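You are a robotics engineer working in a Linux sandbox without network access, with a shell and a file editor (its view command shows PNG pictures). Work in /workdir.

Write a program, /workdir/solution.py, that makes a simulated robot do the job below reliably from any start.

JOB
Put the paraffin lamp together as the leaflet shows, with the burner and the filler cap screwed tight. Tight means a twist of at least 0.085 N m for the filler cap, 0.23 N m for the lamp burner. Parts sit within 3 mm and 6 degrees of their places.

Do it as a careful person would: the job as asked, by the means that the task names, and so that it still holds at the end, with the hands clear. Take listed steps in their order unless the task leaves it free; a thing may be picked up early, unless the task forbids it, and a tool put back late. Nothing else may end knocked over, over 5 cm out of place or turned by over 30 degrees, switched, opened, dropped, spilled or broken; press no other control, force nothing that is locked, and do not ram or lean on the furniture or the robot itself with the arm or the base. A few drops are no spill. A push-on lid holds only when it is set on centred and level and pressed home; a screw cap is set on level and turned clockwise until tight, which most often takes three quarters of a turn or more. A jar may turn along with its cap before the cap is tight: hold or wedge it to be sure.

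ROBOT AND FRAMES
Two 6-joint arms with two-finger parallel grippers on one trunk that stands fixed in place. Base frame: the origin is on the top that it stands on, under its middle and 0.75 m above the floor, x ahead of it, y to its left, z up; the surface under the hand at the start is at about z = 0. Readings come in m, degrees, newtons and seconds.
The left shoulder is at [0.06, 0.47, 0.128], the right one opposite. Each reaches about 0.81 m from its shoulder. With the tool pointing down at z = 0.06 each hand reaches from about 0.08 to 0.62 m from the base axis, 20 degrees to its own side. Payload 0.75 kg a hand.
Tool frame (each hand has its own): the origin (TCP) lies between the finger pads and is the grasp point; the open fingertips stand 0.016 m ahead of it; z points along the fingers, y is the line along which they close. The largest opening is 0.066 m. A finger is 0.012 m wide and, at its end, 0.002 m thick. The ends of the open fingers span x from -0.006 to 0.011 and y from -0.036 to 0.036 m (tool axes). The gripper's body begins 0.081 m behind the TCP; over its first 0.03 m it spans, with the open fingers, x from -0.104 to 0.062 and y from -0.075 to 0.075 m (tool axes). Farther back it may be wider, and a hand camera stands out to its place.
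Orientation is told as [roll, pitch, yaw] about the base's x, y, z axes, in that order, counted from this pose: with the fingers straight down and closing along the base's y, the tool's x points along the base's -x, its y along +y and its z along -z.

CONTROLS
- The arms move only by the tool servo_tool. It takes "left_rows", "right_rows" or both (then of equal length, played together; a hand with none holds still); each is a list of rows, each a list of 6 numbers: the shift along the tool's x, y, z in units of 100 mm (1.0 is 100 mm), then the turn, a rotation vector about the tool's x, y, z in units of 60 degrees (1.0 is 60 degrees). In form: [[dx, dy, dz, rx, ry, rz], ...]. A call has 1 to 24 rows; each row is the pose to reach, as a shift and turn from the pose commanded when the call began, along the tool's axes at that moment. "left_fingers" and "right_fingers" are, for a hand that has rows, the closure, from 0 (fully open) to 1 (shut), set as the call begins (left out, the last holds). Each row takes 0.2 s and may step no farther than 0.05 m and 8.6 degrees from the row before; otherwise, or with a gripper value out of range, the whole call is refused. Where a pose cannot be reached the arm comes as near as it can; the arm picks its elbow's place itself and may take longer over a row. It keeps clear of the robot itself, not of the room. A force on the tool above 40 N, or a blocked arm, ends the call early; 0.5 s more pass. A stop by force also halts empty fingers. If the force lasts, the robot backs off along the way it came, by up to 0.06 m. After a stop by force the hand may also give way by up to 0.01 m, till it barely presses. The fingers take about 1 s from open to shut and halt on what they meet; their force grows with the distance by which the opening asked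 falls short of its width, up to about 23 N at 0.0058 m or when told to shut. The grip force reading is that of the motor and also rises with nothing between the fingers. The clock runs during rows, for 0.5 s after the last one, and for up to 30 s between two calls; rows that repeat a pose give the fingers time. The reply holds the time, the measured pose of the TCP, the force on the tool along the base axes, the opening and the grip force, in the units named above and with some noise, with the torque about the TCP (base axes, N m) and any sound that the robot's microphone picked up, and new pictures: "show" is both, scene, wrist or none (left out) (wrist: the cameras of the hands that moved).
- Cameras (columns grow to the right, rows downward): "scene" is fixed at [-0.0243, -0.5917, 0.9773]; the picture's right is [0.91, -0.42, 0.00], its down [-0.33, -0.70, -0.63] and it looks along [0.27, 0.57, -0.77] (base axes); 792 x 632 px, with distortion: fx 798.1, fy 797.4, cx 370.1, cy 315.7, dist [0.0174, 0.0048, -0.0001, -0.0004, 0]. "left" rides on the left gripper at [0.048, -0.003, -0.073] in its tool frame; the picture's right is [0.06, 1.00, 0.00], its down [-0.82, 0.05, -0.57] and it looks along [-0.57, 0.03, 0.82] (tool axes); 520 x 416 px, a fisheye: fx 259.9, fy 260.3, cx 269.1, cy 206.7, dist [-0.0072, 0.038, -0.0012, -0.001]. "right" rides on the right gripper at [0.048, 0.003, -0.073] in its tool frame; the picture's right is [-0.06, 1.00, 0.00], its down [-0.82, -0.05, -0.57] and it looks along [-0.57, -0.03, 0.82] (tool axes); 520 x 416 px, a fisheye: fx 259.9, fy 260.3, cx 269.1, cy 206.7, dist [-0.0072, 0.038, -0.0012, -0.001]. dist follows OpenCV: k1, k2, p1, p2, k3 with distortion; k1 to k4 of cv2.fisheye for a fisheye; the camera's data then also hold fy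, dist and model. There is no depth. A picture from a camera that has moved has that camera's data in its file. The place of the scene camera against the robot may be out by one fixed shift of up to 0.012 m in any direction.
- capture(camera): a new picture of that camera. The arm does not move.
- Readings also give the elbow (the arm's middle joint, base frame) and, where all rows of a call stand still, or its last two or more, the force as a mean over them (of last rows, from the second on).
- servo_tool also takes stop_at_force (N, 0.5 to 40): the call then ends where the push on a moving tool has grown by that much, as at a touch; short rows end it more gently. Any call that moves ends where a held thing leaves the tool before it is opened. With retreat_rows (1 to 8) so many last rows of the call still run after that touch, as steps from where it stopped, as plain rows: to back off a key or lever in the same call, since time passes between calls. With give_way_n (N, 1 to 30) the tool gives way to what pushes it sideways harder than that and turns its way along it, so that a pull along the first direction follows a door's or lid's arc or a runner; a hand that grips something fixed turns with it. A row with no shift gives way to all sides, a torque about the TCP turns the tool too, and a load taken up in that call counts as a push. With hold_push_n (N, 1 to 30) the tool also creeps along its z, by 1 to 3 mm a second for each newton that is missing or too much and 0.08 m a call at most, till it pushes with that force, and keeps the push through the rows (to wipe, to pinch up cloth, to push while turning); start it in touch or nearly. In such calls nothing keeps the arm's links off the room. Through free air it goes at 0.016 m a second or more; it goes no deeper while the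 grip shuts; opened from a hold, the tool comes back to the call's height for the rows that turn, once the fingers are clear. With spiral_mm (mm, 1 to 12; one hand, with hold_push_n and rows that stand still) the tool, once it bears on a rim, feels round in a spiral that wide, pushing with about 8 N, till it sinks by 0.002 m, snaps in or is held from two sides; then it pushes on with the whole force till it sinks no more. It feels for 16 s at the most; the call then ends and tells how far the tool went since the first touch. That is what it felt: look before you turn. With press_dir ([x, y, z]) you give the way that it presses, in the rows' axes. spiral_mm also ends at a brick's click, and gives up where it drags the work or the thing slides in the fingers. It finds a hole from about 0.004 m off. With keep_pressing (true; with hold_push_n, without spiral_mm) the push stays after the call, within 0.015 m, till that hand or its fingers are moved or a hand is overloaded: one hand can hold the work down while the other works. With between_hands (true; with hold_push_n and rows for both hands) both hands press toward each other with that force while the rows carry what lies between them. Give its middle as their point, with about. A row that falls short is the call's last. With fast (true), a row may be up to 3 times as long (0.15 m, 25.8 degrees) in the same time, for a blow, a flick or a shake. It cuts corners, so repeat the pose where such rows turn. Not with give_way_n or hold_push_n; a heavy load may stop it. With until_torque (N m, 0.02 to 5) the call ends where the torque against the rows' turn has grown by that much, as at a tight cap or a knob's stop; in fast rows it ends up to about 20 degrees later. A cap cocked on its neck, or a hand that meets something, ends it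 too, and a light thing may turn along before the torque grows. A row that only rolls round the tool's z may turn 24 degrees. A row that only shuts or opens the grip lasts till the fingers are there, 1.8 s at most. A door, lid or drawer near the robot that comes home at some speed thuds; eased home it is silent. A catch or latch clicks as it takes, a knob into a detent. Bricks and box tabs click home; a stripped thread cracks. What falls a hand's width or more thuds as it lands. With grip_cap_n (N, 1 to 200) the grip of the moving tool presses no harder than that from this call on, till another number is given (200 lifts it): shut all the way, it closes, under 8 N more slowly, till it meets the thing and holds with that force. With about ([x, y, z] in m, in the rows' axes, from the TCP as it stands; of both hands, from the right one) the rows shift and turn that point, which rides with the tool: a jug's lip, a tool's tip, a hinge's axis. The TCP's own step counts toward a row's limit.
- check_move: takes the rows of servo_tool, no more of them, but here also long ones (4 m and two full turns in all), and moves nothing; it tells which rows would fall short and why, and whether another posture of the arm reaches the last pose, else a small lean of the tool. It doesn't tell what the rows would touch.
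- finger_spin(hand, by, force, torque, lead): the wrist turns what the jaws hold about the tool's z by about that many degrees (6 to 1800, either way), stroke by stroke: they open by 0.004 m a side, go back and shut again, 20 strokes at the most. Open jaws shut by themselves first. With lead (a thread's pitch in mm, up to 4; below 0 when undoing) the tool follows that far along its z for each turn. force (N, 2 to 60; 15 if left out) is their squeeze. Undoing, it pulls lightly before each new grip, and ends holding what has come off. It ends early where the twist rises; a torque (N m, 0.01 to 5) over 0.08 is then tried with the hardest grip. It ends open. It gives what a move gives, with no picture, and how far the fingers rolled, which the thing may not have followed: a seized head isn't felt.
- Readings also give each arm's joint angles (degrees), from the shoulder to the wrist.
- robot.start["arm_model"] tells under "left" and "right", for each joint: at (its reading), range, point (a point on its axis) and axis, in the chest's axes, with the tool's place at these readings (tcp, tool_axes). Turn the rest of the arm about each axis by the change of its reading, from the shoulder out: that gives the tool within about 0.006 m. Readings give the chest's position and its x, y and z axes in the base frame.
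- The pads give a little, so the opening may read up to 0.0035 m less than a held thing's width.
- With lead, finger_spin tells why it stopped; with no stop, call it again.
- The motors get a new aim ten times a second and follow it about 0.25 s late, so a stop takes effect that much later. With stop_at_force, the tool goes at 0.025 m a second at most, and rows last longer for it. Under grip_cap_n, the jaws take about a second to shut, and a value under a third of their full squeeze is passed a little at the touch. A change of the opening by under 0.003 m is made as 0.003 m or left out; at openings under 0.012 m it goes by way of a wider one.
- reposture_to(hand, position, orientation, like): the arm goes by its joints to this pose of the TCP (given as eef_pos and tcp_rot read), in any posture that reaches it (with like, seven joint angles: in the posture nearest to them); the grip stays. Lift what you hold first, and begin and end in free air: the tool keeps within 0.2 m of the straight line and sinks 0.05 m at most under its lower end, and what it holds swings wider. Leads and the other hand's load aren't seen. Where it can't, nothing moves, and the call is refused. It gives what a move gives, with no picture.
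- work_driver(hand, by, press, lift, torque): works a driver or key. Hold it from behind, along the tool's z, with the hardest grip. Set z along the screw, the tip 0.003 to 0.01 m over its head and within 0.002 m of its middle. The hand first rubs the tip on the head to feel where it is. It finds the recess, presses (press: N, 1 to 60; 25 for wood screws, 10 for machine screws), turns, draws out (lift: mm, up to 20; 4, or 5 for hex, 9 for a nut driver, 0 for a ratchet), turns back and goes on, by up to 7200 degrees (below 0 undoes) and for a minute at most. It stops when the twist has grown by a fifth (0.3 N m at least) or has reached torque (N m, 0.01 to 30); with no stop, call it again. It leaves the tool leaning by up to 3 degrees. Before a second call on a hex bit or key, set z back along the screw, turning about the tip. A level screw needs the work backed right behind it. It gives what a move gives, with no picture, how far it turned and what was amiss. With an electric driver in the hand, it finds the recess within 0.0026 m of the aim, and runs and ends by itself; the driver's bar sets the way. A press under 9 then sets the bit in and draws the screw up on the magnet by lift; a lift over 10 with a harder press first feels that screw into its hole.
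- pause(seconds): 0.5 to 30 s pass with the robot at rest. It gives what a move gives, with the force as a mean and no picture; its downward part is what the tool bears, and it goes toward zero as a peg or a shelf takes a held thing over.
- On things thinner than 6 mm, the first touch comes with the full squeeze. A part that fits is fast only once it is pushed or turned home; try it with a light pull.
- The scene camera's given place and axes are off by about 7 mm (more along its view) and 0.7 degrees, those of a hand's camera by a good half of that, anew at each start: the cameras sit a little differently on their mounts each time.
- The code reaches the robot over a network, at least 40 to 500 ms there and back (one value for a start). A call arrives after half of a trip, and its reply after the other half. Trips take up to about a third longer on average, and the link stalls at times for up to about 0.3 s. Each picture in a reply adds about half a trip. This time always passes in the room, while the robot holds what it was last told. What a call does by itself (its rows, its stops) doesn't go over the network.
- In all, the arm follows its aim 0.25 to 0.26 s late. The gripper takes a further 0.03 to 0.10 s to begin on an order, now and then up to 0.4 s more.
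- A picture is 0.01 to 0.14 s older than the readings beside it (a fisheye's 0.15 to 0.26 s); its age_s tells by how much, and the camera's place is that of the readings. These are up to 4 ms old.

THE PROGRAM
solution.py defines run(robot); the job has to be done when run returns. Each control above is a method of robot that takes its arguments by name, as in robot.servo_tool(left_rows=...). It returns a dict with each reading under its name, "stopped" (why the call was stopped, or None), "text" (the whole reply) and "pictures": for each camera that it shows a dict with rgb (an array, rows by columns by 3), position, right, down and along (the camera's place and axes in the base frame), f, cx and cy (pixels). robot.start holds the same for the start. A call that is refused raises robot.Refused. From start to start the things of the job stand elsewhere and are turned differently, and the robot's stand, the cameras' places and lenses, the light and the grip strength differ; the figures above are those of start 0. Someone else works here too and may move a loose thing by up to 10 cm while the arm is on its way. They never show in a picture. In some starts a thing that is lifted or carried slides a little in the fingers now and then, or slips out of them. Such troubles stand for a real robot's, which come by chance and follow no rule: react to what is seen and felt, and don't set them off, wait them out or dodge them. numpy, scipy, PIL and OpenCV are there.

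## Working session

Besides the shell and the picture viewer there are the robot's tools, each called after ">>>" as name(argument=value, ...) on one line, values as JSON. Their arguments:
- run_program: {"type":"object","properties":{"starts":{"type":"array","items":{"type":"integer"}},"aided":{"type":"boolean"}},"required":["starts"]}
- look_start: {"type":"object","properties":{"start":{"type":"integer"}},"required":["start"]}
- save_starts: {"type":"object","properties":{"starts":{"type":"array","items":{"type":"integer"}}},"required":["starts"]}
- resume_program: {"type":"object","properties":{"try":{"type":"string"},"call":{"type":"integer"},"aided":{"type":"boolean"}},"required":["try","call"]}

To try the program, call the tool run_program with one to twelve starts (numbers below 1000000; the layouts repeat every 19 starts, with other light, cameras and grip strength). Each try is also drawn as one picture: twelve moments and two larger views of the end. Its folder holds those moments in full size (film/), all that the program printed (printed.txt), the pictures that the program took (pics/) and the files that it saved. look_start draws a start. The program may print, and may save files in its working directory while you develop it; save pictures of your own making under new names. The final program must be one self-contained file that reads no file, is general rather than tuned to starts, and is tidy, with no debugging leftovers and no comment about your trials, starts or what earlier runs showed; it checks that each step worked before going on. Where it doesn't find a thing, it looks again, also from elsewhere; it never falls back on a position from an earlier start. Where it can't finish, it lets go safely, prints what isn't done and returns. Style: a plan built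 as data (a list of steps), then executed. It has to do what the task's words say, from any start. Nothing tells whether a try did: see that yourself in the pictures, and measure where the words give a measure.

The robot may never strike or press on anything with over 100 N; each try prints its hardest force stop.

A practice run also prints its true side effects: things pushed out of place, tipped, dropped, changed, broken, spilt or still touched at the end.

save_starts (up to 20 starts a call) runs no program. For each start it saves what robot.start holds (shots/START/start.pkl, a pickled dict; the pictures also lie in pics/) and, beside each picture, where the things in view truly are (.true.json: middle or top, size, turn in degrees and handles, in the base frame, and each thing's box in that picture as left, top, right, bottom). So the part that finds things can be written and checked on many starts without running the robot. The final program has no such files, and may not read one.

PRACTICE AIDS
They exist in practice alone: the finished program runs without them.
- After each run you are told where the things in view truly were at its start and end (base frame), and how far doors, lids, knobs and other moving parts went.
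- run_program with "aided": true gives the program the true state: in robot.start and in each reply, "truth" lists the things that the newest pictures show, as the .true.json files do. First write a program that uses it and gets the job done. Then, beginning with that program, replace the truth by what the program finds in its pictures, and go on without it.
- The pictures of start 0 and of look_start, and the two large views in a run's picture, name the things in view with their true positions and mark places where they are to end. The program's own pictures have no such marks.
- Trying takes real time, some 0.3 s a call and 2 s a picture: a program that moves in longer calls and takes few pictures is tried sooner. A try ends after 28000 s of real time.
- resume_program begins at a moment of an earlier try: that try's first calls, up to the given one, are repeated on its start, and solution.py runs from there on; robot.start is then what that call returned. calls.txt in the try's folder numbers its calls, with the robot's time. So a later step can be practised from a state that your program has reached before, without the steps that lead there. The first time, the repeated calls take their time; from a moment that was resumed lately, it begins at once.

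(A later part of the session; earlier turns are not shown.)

```bash
cd /workdir && cat src/10_geom.py src/20_kin.py src/30_shapes.py
```

```text
from collections import namedtuple
from contextlib import suppress
from functools import cache, cached_property
from itertools import pairwise, product

import cv2
import numpy as np
from scipy import ndimage as ndi
from scipy.spatial import ConvexHull
from scipy.spatial.transform import Rotation

MM = 1e-3
DEG = np.pi / 180
EX, EY, EZ = np.eye(3)
DOWN = np.diag([-1.0, 1.0, -1.0])


# ---------------------------------------------------------------- geometry

def norm(v):
    return np.sqrt(np.square(v).sum(-1))


def unit(v):
    v = np.asarray(v, float)
    return v / (norm(v)[..., None] + 1e-12)


def wrap(a):
    return (a + np.pi) % (2 * np.pi) - np.pi


def rx(a):
    c, s = np.cos(a), np.sin(a)
    return np.array([[1, 0, 0], [0, c, -s], [0, s, c]])


def ry(a):
    c, s = np.cos(a), np.sin(a)
    return np.array([[c, 0, s], [0, 1, 0], [-s, 0, c]])


def rz(a):
    c, s = np.cos(a), np.sin(a)
    return np.array([[c, -s, 0], [s, c, 0], [0, 0, 1]])


def exp(v):
    return cv2.Rodrigues(np.array(v, float))[0]


def log(R):
    return Rotation.from_matrix(R).as_rotvec()


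def swing(a, b):
    """The least rotation that turns direction a into direction b."""
    a, b = unit(a), unit(b)
    axis = np.cross(a, b)
    if norm(axis) < 1e-9:
        axis = np.cross(a, EX if abs(a[0]) < 0.9 else EY) * 1e-9
    return exp(unit(axis * 1e6) * np.arctan2(norm(axis), a @ b))


def angle(a, b):
    return np.arccos(np.clip(unit(a) @ unit(b), -1, 1))


class Pose:
    """A rigid transform: position p and axes R."""

    def __init__(self, p=(0, 0, 0), R=None):
        self.p = np.array(p, float)
        self.R = np.eye(3) if R is None else np.array(R, float)

    def __mul__(self, other):
        return Pose(self.p + self.R @ other.p, self.R @ other.R)

    def __call__(self, points):
        return np.asarray(points, float) @ self.R.T + self.p

    @property
    def z(self):
        return self.R[:, 2]

    def inv(self):
        return Pose(-self.R.T @ self.p, self.R.T)

    def local(self, points):
        return (np.asarray(points, float) - self.p) @ self.R

    def shifted(self, d):
        return Pose(self.p + d, self.R)

    def nudged(self, d):
        """Shifted by d[:3] and turned about its origin by d[3:], in the outer axes."""
        return Pose(self.p + d[:3], exp(d[3:]) @ self.R)

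    def to(self, other):
        return np.r_[other.p - self.p, log(other.R @ self.R.T)]


def aligned(pose, target):
    """The pose moved onto the target's origin and z axis, with the least turn."""
    return Pose(target.p, swing(pose.z, target.z) @ pose.R)


def backed(tool, way):
    return tool.shifted(-tool.z * way)


def carried(J, lever):
    """Shifts and turns (the columns of J) as they move a point at the end of a lever."""
    return np.vstack([J[:3] + np.cross(J[3:].T, lever).T, J[3:]])


def tool_axes(heading, lean=0.0, spin=0.0):
    """Fingers leaning from straight down toward a heading, then rolled about themselves."""
    return rz(heading) @ ry(-lean) @ DOWN @ rz(spin)


# ---------------------------------------------------------------- arm kinematics

UPPER_ARM = np.array([0.05955, 0.0, 0.3])
FOREARM, HAND = 0.3, 0.1997
LOW = np.array([-170, -98, 28, -168, 14, -170]) * DEG
HIGH = np.array([170, 66, 172, 168, 122, 170]) * DEG


class Kinematics:
    """One arm as it is read, and as it truly stands once its errors are estimated.

    The state holds the errors: 6 joint offsets, the base's shift (3) and tilt (2), the stretch of the
    long links, and a shift (3) and turn (3) of the tool that hold only near the present posture.
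    """

    SPREAD = np.r_[np.array([1.5, 0.8, 0.9, 3.5, 1.6, 3.5]) * DEG, 5 * MM, 5 * MM, 2 * MM, 0.35 * DEG, 0.35 * DEG,
                   2 * MM, [1 * MM] * 3, [0.2 * DEG] * 3]
    PASSING = slice(12, 18)

    def __init__(self, shoulder, signs):
        self.shoulder, self.signs = shoulder, signs
        self.state, self.q = np.zeros(len(self.SPREAD)), np.zeros(6)

    def nudge(self, step):
        self.state = self.state + step

    def chain(self, q, e=np.zeros(len(SPREAD))):
        """The tool's pose, and a point on and the direction of each joint's axis."""
        q = q * self.signs
        A = rx(e[9]) @ ry(e[10]) @ rz(q[0])
        B = A @ ry(q[1])
        C = B @ ry(q[2])
        D = C @ rz(q[3])
        E = D @ ry(q[4])
        base = self.shoulder + e[6:9]
        elbow = base + B @ (UPPER_ARM + EZ * e[11])
        wrist = elbow + C[:, 2] * (FOREARM + e[11])
        axes = np.array([A[:, 2], B[:, 1], C[:, 1], D[:, 2], E[:, 1], E[:, 2]])
        return (Pose(wrist + E[:, 2] * HAND, E @ rz(q[5])),
                np.array([base, base, elbow, wrist, wrist, wrist]), axes * self.signs[:, None])

    def read(self, q):
        return self.chain(q)[0]

    def gravity(self, q):
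        """Rough torque of the arm's weight on each joint."""
        tool, at, axes = self.chain(q)
        torque = np.zeros(6)
        for mass, centre, last in ((0.8, (at[1] + at[2]) / 2, 2), (0.75, (at[2] + at[3]) / 2, 3),
                                   (1.0, (at[3] + tool.p) / 2, 6)):
            arm = centre - at[:last]
            torque[:last] += 9.81 * mass * (arm[:, 0] * axes[:last, 1] - arm[:, 1] * axes[:last, 0])
        return torque

    def true_chain(self, q):
        tool, at, axes = self.chain(q + self.state[:6], self.state)
        return tool.nudged(self.state[self.PASSING]), at, axes

    def tool(self, q):
        return self.true_chain(q)[0]

    @property
    def pose(self):
        return self.tool(self.q)

    def motion(self):
        """The tool's true pose, and how it shifts and turns with each error."""
        tool, at, axes = self.true_chain(self.q)
        J = np.zeros((6, len(self.state)))
        J[:3, :6], J[3:, :6] = np.cross(axes, tool.p - at).T, axes.T
        J[:3, 6:9] = np.eye(3)
        J[:3, 9:11], J[3:, 9:11] = np.cross([EX, EY], tool.p - at[0]).T, np.eye(3)[:, :2]
        J[:3, 11] = rz(self.q[0] * self.signs[0]) @ ry(self.q[1])[:, 2] + unit(at[3] - at[2])
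        J[:, self.PASSING] = np.eye(6)
        return tool, {self: J}

    def solve_read(self, pose):
        """Joint readings at which the tool reads as this pose, or None."""
        w = pose.p - pose.z * HAND - self.shoulder
        reach, upper = np.hypot(w[0], w[1]), norm(UPPER_ARM)
        c = (w @ w - upper ** 2 - FOREARM ** 2) / (2 * upper * FOREARM)
        if abs(c) >= 1:
            return None
        bend, crank = np.arccos(c), np.arctan2(UPPER_ARM[0], UPPER_ARM[2])
        q0 = np.arctan2(w[1], w[0])
        q1 = np.arctan2(reach, w[2]) - crank - np.arctan2(FOREARM * np.sin(bend), upper + FOREARM * c)
        M = (rz(q0) @ ry(q1 + bend + crank)).T @ pose.R
        return np.array([q0, q1, bend + crank, np.arctan2(M[1, 2], M[0, 2]), np.arccos(np.clip(M[2, 2], -1, 1)),
                         np.arctan2(M[2, 1], -M[2, 0])]) * self.signs

    def solve(self, pose, slack=0.0):
        """Joint readings that truly put the tool at this pose, or None beyond the limits."""
        q = self.solve_read(pose)
        for _ in range(4):
            if q is None:
                return None
            tool = self.tool(q)
            if norm(tool.p - pose.p) + 0.1 * np.abs(tool.R - pose.R).max() < 0.05 * MM:
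                break
            q = self.solve_read(pose * tool.inv() * self.read(q))
        if q is None or np.any(q < LOW - slack) or np.any(q > HIGH + slack):
            return None
        return q


# ---------------------------------------------------------------- solids

class Lathe:
    """A solid of revolution about z; its outline (r, z in mm) runs anticlockwise."""

    def __init__(self, tint, outline, at=(0, 0, 0)):
        self.tint, self.at = tint, np.array(at) * MM
        self.P = np.array(outline, float) * MM
        self.D = np.roll(self.P, -1, 0) - self.P
        self.N = unit(self.D[:, ::-1] * [1, -1])
        self.sharp = (self.N * np.roll(self.N, 1, 0)).sum(1) < np.cos(35 * DEG)
        (_, low), (radius, high) = self.P.min(0), self.P.max(0)
        self.middle, self.size = self.at + [0, 0, (low + high) / 2], np.hypot(radius, (high - low) / 2)
        self.table = None

    def moved(self, pose):
        return Lathe(self.tint, self.P / MM, pose(self.at) / MM)

    def hit(self, o, d):
        """How far each ray from o goes before it meets the surface."""
        o = o - self.at
        (r0, z0), (dr, dz) = self.P.T, self.D.T
        dz = np.where(np.abs(dz) < 1e-5, 1e-5, dz)
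        e, f = r0 + dr / dz * (o[2] - z0), dr / dz * d[:, 2:]
        a = d[:, :1] ** 2 + d[:, 1:2] ** 2 - f * f + 1e-18
        b = o[0] * d[:, :1] + o[1] * d[:, 1:2] - e * f
        disc = b * b - a * (o[0] ** 2 + o[1] ** 2 - e * e)
        root = np.sqrt(np.maximum(disc, 0))
        t = np.stack([-b - root, -b + root]) / a
        u = (o[2] + t * d[:, 2:] - z0) / dz
        return np.where((disc >= 0) & (u >= 0) & (u <= 1) & (t > 0), t, np.inf).min((0, 2))

    def edges(self, o, step):
        """Points and tangents of the creases and limbs that face an eye at o."""
        o = o - self.at
        rho = max(np.hypot(o[0], o[1]), 1e-9)
        where, turn, limb = [], [], []
        for i in np.flatnonzero(self.P[:, 0] > 0):
            (r, z), N = self.P[i], self.N[[i - 1, i]]
            n = int(max(2 * np.pi * r / step, 12))
            a = (np.arange(n) + 0.5) * 2 * np.pi / n
            front = N[:, :1] * (rho * np.cos(a) - r) + N[:, 1:] * (o[2] - z) > 0
            a = a[(front[0] != front[1]) | (self.sharp[i] & front[0])]
            where.append(np.full(len(a), float(i)))
            turn.append(a)
            limb.append(np.zeros(len(a), bool))
        for j in np.flatnonzero(self.N[:, 0] > 0.02):
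            r, z = self.P[j]
            c = (r - self.N[j, 1] * (o[2] - z) / self.N[j, 0]) / rho
            if abs(c) < 1:
                n = int(max(1, norm(self.D[j]) / step + 0.5))
                where.append(np.tile(j + (np.arange(n) + 0.5) / n, 2))
                turn.append(np.repeat([np.arccos(c), -np.arccos(c)], n))
                limb.append(np.ones(2 * n, bool))
        where, limb = np.concatenate(where), np.concatenate(limb)
        turn = np.concatenate(turn) + np.arctan2(o[1], o[0])
        i = where.astype(int)
        (r, z), along = (self.P[i] + (where - i)[:, None] * self.D[i]).T, unit(self.D[i])
        c, s = np.cos(turn), np.sin(turn)
        T = np.where(limb[:, None], np.c_[along[:, 0] * c, along[:, 0] * s, along[:, 1]], np.c_[-s, c, 0 * c])
        return np.c_[r * c, r * s, z] + self.at, T

    def surface(self, step):
        points = []
        for p, d in zip(self.P, self.D):
            n = int(norm(d) / step) + 1
            for r, z in p + d * np.arange(n)[:, None] / n:
                a = np.linspace(0, 2 * np.pi, int(2 * np.pi * r / step + 0.9), endpoint=False)
                points.append(np.c_[r * np.cos(a), r * np.sin(a), z + 0 * a])
        return np.vstack(points) + self.at

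    def distance(self, X):
        """Signed distance of points from the surface."""
        if self.table is None:
            r, z = np.meshgrid(np.arange(240) * 0.5 * MM, np.arange(-80, 420) * 0.5 * MM, indexing="ij")
            Q = np.stack([r, z], -1)[:, :, None] - self.P
            u = np.clip((Q * self.D).sum(-1) / (self.D ** 2).sum(1), 0, 1)
            gap = norm(Q - u[..., None] * self.D).min(-1)
            above = Q[..., 1] > 1e-7
            crosses = above != np.roll(above, -1, -1)
            inside = (crosses & (Q[..., 1] * self.D[:, 0] / (self.D[:, 1] + 1e-12) > Q[..., 0])).sum(-1) % 2 == 1
            self.table = np.where(inside, -gap, gap)
        X = X - self.at
        cell = np.c_[np.hypot(X[:, 0], X[:, 1]), X[:, 2] + 40 * MM] / (0.5 * MM)
        within = np.clip(cell, 0, np.array(self.table.shape) - 1)
        return self.table[tuple(np.rint(within).astype(int).T)] + norm(cell - within) * 0.4 * MM


class Convex:
    """The convex hull of some corners (mm)."""

    def __init__(self, tint, corners):
        self.tint, self.corners = tint, np.array(corners, float) * MM
        self.hull = ConvexHull(self.corners)
        self.planes = np.unique(self.hull.equations.round(7), axis=0)
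        self.middle = (self.corners.min(0) + self.corners.max(0)) / 2
        self.size = norm(self.corners - self.middle).max()

    def moved(self, pose):
        return Convex(self.tint, pose(self.corners) / MM)

    def hit(self, o, d):
        inside = 1.5 * MM * (self.tint == "robot") - (self.planes[:, :3] @ o + self.planes[:, 3])
        rate = d @ self.planes[:, :3].T
        t = inside / np.where(np.abs(rate) < 1e-12, 1e-12, rate)
        enter = np.where(rate < 0, t, -np.inf).max(1)
        leave = np.where(rate < 0, np.inf, t).min(1)
        return np.where((enter < leave) & (enter > 0), enter, np.inf)

    def edges(self, o, step):
        """Points and tangents of the silhouette, clockwise as the eye sees it."""
        front = self.hull.equations @ np.r_[o, 1] > 0
        lines = []
        for face, k in zip(*np.nonzero(front[:, None] & ~front[self.hull.neighbors])):
            a, b = self.corners[np.delete(self.hull.simplices[face], k)]
            lines.append((a, b) if np.cross(a - o, b - o) @ (self.middle - o) > 0 else (b, a))
        return along_lines(lines, step)

    def surface(self, step):
        points = []
        for a, b, c in self.corners[self.hull.simplices]:
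            n = int(max(norm(b - a), norm(c - a), norm(c - b)) / step) + 1
            points += [a + (b - a) * i / n + (c - a) * j / n for i in range(n + 1) for j in range(n + 1 - i)]
        points = np.vstack([self.corners, points])
        thinned = points[np.unique(np.rint(points / step), axis=0, return_index=True)[1]]
        return np.unique(np.vstack([self.corners, thinned]), axis=0)

    def distance(self, X):
        return (X @ self.planes[:, :3].T + self.planes[:, 3]).max(1)


class Lines:
    """Straight edges that hide nothing."""

    def __init__(self, lines):
        self.tint, self.lines, self.middle, self.size = "robot", lines, np.mean(lines, (0, 1)), 0.05

    def hit(self, o, d):
        return np.inf

    def edges(self, o, step):
        return along_lines(self.lines, step)


def box(xs, ys, zs, tint="robot"):
    return Convex(tint, [(x, y, z) for x in xs for y in ys for z in zs])


def tube(tint, inner, outer, low, high, at=(0, 0, 0)):
    return Lathe(tint, [(inner, low), (outer, low), (outer, high), (inner, high)], at)


def along_lines(lines, step):
    X, T = [np.zeros((0, 3))], [np.zeros((0, 3))]
    for a, b in lines:
        n = int(norm(b - a) / step)
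        X.append(np.linspace(a, b, n + 2)[1:-1])
        T.append(np.tile(unit(b - a), (n, 1)))
    return np.vstack(X), np.vstack(T)
```

```bash
cd /workdir && cat src/40_view.py src/45_belief.py
```

```text
# ---------------------------------------------------------------- bodies and pictures

class Body:
    """Some solids; the state is their pose on a parent: an arm, another body, or the room (None)."""

    def __init__(self, name, solids, state=None, parent=None):
        self.name, self.solids, self.state, self.parent = name, solids, state, parent
        self.round = all(isinstance(solid, Lathe) for solid in solids[:1])

    @property
    def points(self):
        return np.vstack([cloud(solid) for solid in self.solids])

    @property
    def probes(self):
        """A few points of the surface, and their tints."""
        tints = np.concatenate([[solid.tint] * len(cloud(solid)) for solid in self.solids])
        some = np.random.default_rng(0).choice(len(tints), 90)
        return self.points[some], tints[some]

    @property
    def middle(self):
        return EZ * self.points[:, 2].max() / 2

    def at(self, pose):
        return Body(self.name, self.solids, pose)

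    def nudge(self, step):
        self.state = self.state and self.state.nudged(step)

    @property
    def pose(self):
        return self.parent.pose * self.state if self.parent else self.state

    def motion(self):
        """The pose, and how it shifts and turns with each state on which it depends."""
        outer, links = self.parent.motion() if self.parent else (Pose(), {})
        pose = outer * self.state
        links = {item: carried(J, pose.p - outer.p) for item, J in links.items()}
        return pose, {**links, self: np.kron(np.eye(2), outer.R)}


def placed(bodies):
    return [(solid, pose) for body in bodies for pose in [body.pose] for solid in body.solids]


@cache
def cloud(solid):
    return solid.surface(np.clip(solid.size / 9, 4 * MM, 14 * MM))


def gaps(X, solids):
    """How far each point is from the nearest of some placed solids."""
    return np.min([np.ones(len(X))] + [solid.distance(pose.local(X)) for solid, pose in solids], 0)


def camera_pose(picture):
    u, _, v = np.linalg.svd(np.array([picture["right"], picture["down"], picture["along"]]).T)
    return Pose(picture["position"], u @ v)


def sample(image, uv):
    """Bilinear values of an image at pixels (rows, columns, 2)."""
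    return cv2.remap(image, uv.astype(np.float32), None, cv2.INTER_LINEAR, borderMode=cv2.BORDER_REPLICATE)


def blur(image, width):
    return cv2.GaussianBlur(image, (0, 0), width)


class View:
    """A picture with its lens, its camera, and the robot's solids that screen parts of it."""

    TONES = np.float32([[0.25, 0.25, 0.25], [-1, 1, 0], [0, -0.7, 0.7]])
    TURNS = 8

    def __init__(self, picture, camera):
        self.camera, self.riders = camera, []
        self.f = np.array([picture["f"], picture.get("fy", picture["f"])])
        self.c = np.array([picture["cx"], picture["cy"]])
        self.k = np.r_[picture.get("dist", []), np.zeros(5)]
        self.fisheye = picture.get("model") == "fisheye"
        self.rgb = blur(np.float32(picture["rgb"]), 0.8) + 12
        self.size = np.array(self.rgb.shape[1::-1])
        self.gx, self.gy = (cv2.Sobel(self.rgb, -1, x, 1 - x, scale=1 / 8) for x in (1, 0))
        self.fields = {}

    def screen(self, solids):
        back = self.camera.pose.inv()
        self.riders = [(solid, back * pose) for solid, pose in solids]

    @property
    def screens(self):
        camera = self.camera.pose
        return [(solid, camera * pose) for solid, pose in self.riders]

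    def freeze(self):
        self.camera = Body("camera", [], self.camera.pose)

    def pixels(self, Y):
        """Where points given in the camera's axes appear."""
        k = self.k
        if self.fisheye:
            r = np.hypot(Y[..., 0], Y[..., 1]) + 1e-12
            t = np.minimum(np.arctan2(r, Y[..., 2]), 1.6)
            u = t * t
            gain = t * (1 + u * (k[0] + u * (k[1] + u * (k[2] + u * k[3])))) / r
            return Y[..., :2] * gain[..., None] * self.f + self.c
        x, y = (Y[..., i] / np.maximum(Y[..., 2], 1e-3) for i in (0, 1))
        u = np.minimum(x * x + y * y, 2)
        gain = 1 + u * (k[0] + u * (k[1] + u * k[4]))
        return np.stack([x * gain + 2 * k[2] * x * y + k[3] * (u + 2 * x * x),
                         y * gain + k[2] * (u + 2 * y * y) + 2 * k[3] * x * y], -1) * self.f + self.c

    def project(self, X):
        return self.pixels(self.camera.pose.local(X))

    def rays(self, uv):
        d, k = (np.asarray(uv, float) - self.c) / self.f, self.k
        r = norm(d) + 1e-12
        t = np.linspace(0, 1.5, 400)
        if self.fisheye:
            t = np.interp(r, t * np.polyval([k[3], k[2], k[1], k[0], 1], t * t), t)
        else:
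            t = np.arctan(np.interp(r, t * np.polyval([k[4], k[1], k[0], 1], t * t), t))
        return np.concatenate([d * (np.sin(t) / r)[..., None], np.cos(t)[..., None]], -1) @ self.camera.pose.R.T

    def covers(self, uv, rim=3):
        inside = np.all((uv > rim) & (uv < self.size - 1 - rim), -1)
        return inside & (norm((uv - self.c) / self.f) < 1.08)

    def index(self, X):
        """The numbers of the pixels on which these points appear; 0 outside the picture."""
        uv = self.project(X)
        return np.int32((np.rint(uv) @ [1, self.size[0]]) * self.covers(uv))

    def depth(self, rays, solids):
        """How far each ray from the camera goes before it meets one of these placed solids."""
        eye, far = self.camera.pose.p, np.full(len(rays), np.inf)
        for solid, pose in solids:
            to = pose(solid.middle) - eye
            near = np.flatnonzero(rays @ to > np.sqrt(max(to @ to - (solid.size + 3 * MM) ** 2, 0)) - 0.05 * solid.size)
            if len(near):
                far[near] = np.minimum(far[near], solid.hit(pose.local(eye), rays[near] @ pose.R))
        return far

    def mask(self, solids):
        """The pixels that these placed solids cover."""
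        uv = grid((1, 1), 3, (self.size + 2) // 3)
        hit = np.isfinite(self.depth(self.rays(uv).reshape(-1, 3), solids)).reshape(uv.shape[:2]).T
        return hit.repeat(3, 0).repeat(3, 1)[:self.size[1], :self.size[0]]

    def sees(self, X, solids):
        """Which points are in the picture and hidden neither by the robot nor by these solids."""
        seen = self.covers(self.project(X))
        to = X[seen] - self.camera.pose.p
        seen[seen] = self.depth(unit(to), self.screens + solids) > norm(to) - 1.5 * MM
        return seen

    def field(self, green, level):
        """For each pixel and direction of a normal, how much edge lies within about 2 ** level pixels."""
        if (green, level) not in self.fields:
            if level:
                wide = cv2.dilate(self.field(green, level - 1), np.ones((3, 3)))
                self.fields[green, level] = cv2.pyrDown(wide)
            else:
                self.fields[green, level] = np.dstack([self.ridges(green, turn * np.pi / self.TURNS)
                                                       for turn in range(self.TURNS * (1 + green))])
        return self.fields[green, level]

    def ridges(self, green, turn):
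        if "tones" not in self.fields:
            self.fields["tones"] = [cv2.transform(g / blur(self.rgb, 2), self.TONES) for g in (self.gx, self.gy)]
        (gx, gy), c, s = self.fields["tones"], float(np.cos(turn)), float(np.sin(turn))
        across, along = contrast(gx * c + gy * s, green), contrast(gy * c - gx * s, False)
        edge = np.maximum(across - along * (0.3 if green else 0.8), 0)
        edge = np.maximum(edge - blur(edge, 3) - 0.002, 0)
        return np.uint8(255 * edge / (edge + 0.015))


def contrast(change, green):
    """The size of a change of tones; for a green thing, only that of leaving green."""
    return np.maximum(-change[..., 1], 0) if green else np.sqrt(np.einsum("...i,...i", change, change))


class Outline:
    """The edges of a body that one view can see."""

    def __init__(self, view, body, others, gap=3.0):
        self.view, self.body = view, body
        self.green = body.solids[0].tint == "green"
        self.faint = 0.004 if body.solids[0].tint == "glass" else 0.01
        pose = body.pose
        eye = pose.local(view.camera.pose.p)
        self.scale = view.f[0] / max(norm(eye - body.solids[0].middle), 0.05)
        self.gap = max(gap, body.solids[0].size * self.scale / 70)
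        X, T = (np.vstack(a) for a in zip(*(solid.edges(eye, self.gap / self.scale) for solid in body.solids)))
        shortening = norm(np.cross(T, unit(X - eye)))
        kept = np.diff(np.floor(np.cumsum(shortening)), prepend=0) > 0
        kept[kept] = view.sees(pose(X[kept]), placed([body] + [other for other in others if other is not body]))
        self.X, self.T = X[kept], T[kept]

    def locate(self, belief):
        """Project the edges, and tell how their pixels move with the belief's states."""
        (pose, moves), (camera, turns) = self.body.motion(), self.view.camera.motion()
        X = pose(self.X)
        self.uv = self.view.pixels(camera.local(X))
        slope = (self.view.pixels(camera.local(X[:, None] + np.eye(3) * 1e-5)) - self.uv[:, None]) * 1e5
        self.along = unit(np.einsum("ni,nij->nj", self.T @ pose.R.T, slope))
        self.normal = self.along[:, ::-1] * [1, -1]
        slope = slope.transpose(0, 2, 1)
        shift = belief.stacked(moves) - carried(belief.stacked(turns), pose.p - camera.p)
        return np.concatenate([slope, np.cross((X - pose.p)[:, None], slope)], 2) @ shift

    def merit(self, uv, level):
        """How much edge lies under the points, for each set of their pixels."""
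        field = self.view.field(self.green, level)
        turn = np.rint(np.arctan2(self.normal[:, 1], self.normal[:, 0]) * View.TURNS / np.pi).astype(int)
        u, v = np.clip(np.rint(uv / 2 ** level), 0, np.array(field.shape[1::-1]) - 1).astype(int).T
        return field[v, u, turn[:, None] % field.shape[2]].sum(0) / 255

    def nearest(self, sigma):
        """For each point, the offset of the likeliest edge along its normal, and its weight."""
        view, steps = self.view, np.arange(-10, 10.1) / 2
        uv = self.uv[:, None] + self.normal[:, None] * steps[:, None]
        level = sample(view.rgb, uv).mean(1, keepdims=True)
        gx, gy = (sample(g, uv) / level @ View.TONES.T for g in (view.gx, view.gy))
        across, along = (contrast(gx * d[:, :1, None] + gy * d[:, 1:, None], green)
                         for d, green in ((self.normal, self.green), (self.along, False)))
        a, b, c = across[:, :-2], across[:, 1:-1], across[:, 2:]
        clear = np.clip(b - along[:, 1:-1] * (0.4 if self.green else 1.2) - self.faint / 2, 0, None)
        merit = ((b >= a) & (b > c)) * np.sqrt(clear) * np.exp(-(steps[1:-1] / sigma) ** 2 / 4.5)
        at = np.arange(len(b)), merit.argmax(1)
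        offset = steps[1:-1][at[1]] + 0.25 * (a - c)[at] / np.minimum((a - 2 * b + c)[at], -1e-9)
        return offset, (merit[at] > 0) * np.minimum(clear[at] / (3 * self.faint), 1) / (1 + (offset / sigma) ** 2) ** 2


# ---------------------------------------------------------------- estimating poses

def spread(shift, turn, about=(0, 0, 0)):
    """Covariance of a pose that may shift (mm) and turn (degrees) about a point (from its origin)."""
    root = carried(np.diag(np.r_[np.ones(3) * shift * MM, np.ones(3) * turn * DEG]), -np.array(about, float))
    return root @ root.T


class Belief:
    """The joint uncertainty of some states, kept up to date with pictures (an iterated Kalman filter)."""

    def __init__(self):
        self.slots, self.P = {}, np.zeros((0, 0))
        self.random = np.random.default_rng(0)

    def reset(self, item, covariance):
        if item not in self.slots:
            self.slots[item] = slice(len(self.P), len(self.P) + len(covariance))
            self.P = np.pad(self.P, (0, len(covariance)))
        slot = self.slots[item]
        self.P[slot], self.P[:, slot] = 0, 0
        self.P[slot, slot] = covariance

    def loosen(self, item, covariance):
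        self.P[self.slots[item], self.slots[item]] += covariance

    def fade(self, arm, keep):
        """Forget a share of the errors that hold only near one posture."""
        at = np.r_[self.slots[arm]][arm.PASSING]
        self.P[at] *= keep
        self.P[:, at] *= keep
        self.P[at, at] += (1 - keep ** 2) * arm.SPREAD[arm.PASSING] ** 2
        arm.state[arm.PASSING] *= keep

    def stacked(self, links):
        J = np.zeros((6, len(self.P)))
        for item, block in links.items():
            if item in self.slots:
                J[:, self.slots[item]] = block
        return J

    def move(self, step):
        for item, slot in self.slots.items():
            item.nudge(step[slot])

    def search(self, outlines, root):
        """The likeliest of the states within the uncertainty, by particles that move to ever sharper edges."""
        flows = [outline.locate(self) @ root for outline in outlines]
        normal = np.vstack([np.einsum("ni,nij->nj", o.normal, flow) for o, flow in zip(outlines, flows)])
        _, size, ways = np.linalg.svd(normal / np.sqrt(len(normal)), full_matrices=False)
        size, ways = size[size > 0.5], ways[size > 0.5]
        if not len(size):
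            return np.zeros(len(root))
        flows = [flow @ ways.T for flow in flows]
        z, top = self.random.normal(0, 1.3, (500, len(size))), int(np.clip(np.log2(size[0] / 2.5), 0, 3))
        z[0] = 0
        for level in np.repeat(np.arange(top, -1, -1), 4):
            merit = sum(o.merit(o.uv + (flow @ z.T).transpose(2, 0, 1), level) for o, flow in zip(outlines, flows))
            best = z[np.argsort(np.square(z).sum(1) / 2 - 120 * merit / len(normal))[:24]]
            jump = np.minimum(0.8, 1.5 * 2 ** level / size) * self.random.uniform(0.1, 1, (240, 1))
            z = np.vstack([best, np.repeat(best, 10, 0) + jump * self.random.normal(size=jump.shape)])
        return best[0] @ ways

    def fit(self, views, body, others=(), least=0.3):
        """Move the states till the body's edges lie on those of the pictures.

        Returns the share of its edges that were found, or None if too few are in sight; under the
        share `least`, nothing changes. `length` is then how many pixels of edge were looked for.
        """
        def outlines(gap):
            found = [Outline(view, body, others, gap) for view in views]
            return [outline for outline in found if len(outline.X) * outline.gap > 25]

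        before = {item: item.state for item in self.slots}
        root = np.linalg.cholesky(self.P + 1e-13 * np.eye(len(self.P)))
        lines, support = outlines(4.0), None
        if lines:
            z = self.search(lines, root)
            self.move(root @ z)
            lines = outlines(2.5)
        for sigma in (2.5, 1.8, 1.3, 1.0, 0.9, 0.9) if lines else ():
            H, pull, found = np.eye(len(z)), -z, []
            for line in lines:
                flow = line.locate(self)
                A = np.einsum("ni,nij->nj", line.normal, flow) @ root
                offset, weight = line.nearest(sigma)
                found.append(weight.sum() * line.gap)
                weight = weight * min(line.gap / 12, 25 / (weight.sum() + 1)) / (0.4 ** 2 + (0.2 * MM * line.scale) ** 2)
                H, pull = H + A.T @ (A * weight[:, None]), pull + A.T @ (weight * offset)
            step = np.linalg.solve(H, pull)
            self.move(root @ step)
            self.length = sum(len(line.X) * line.gap for line in lines)
            z, support = z + step, sum(found) / self.length
        if support is not None and support >= least:
            self.P = root @ np.linalg.solve(H, root.T)
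        else:
            for item, state in before.items():
                item.state = state
        return support
```

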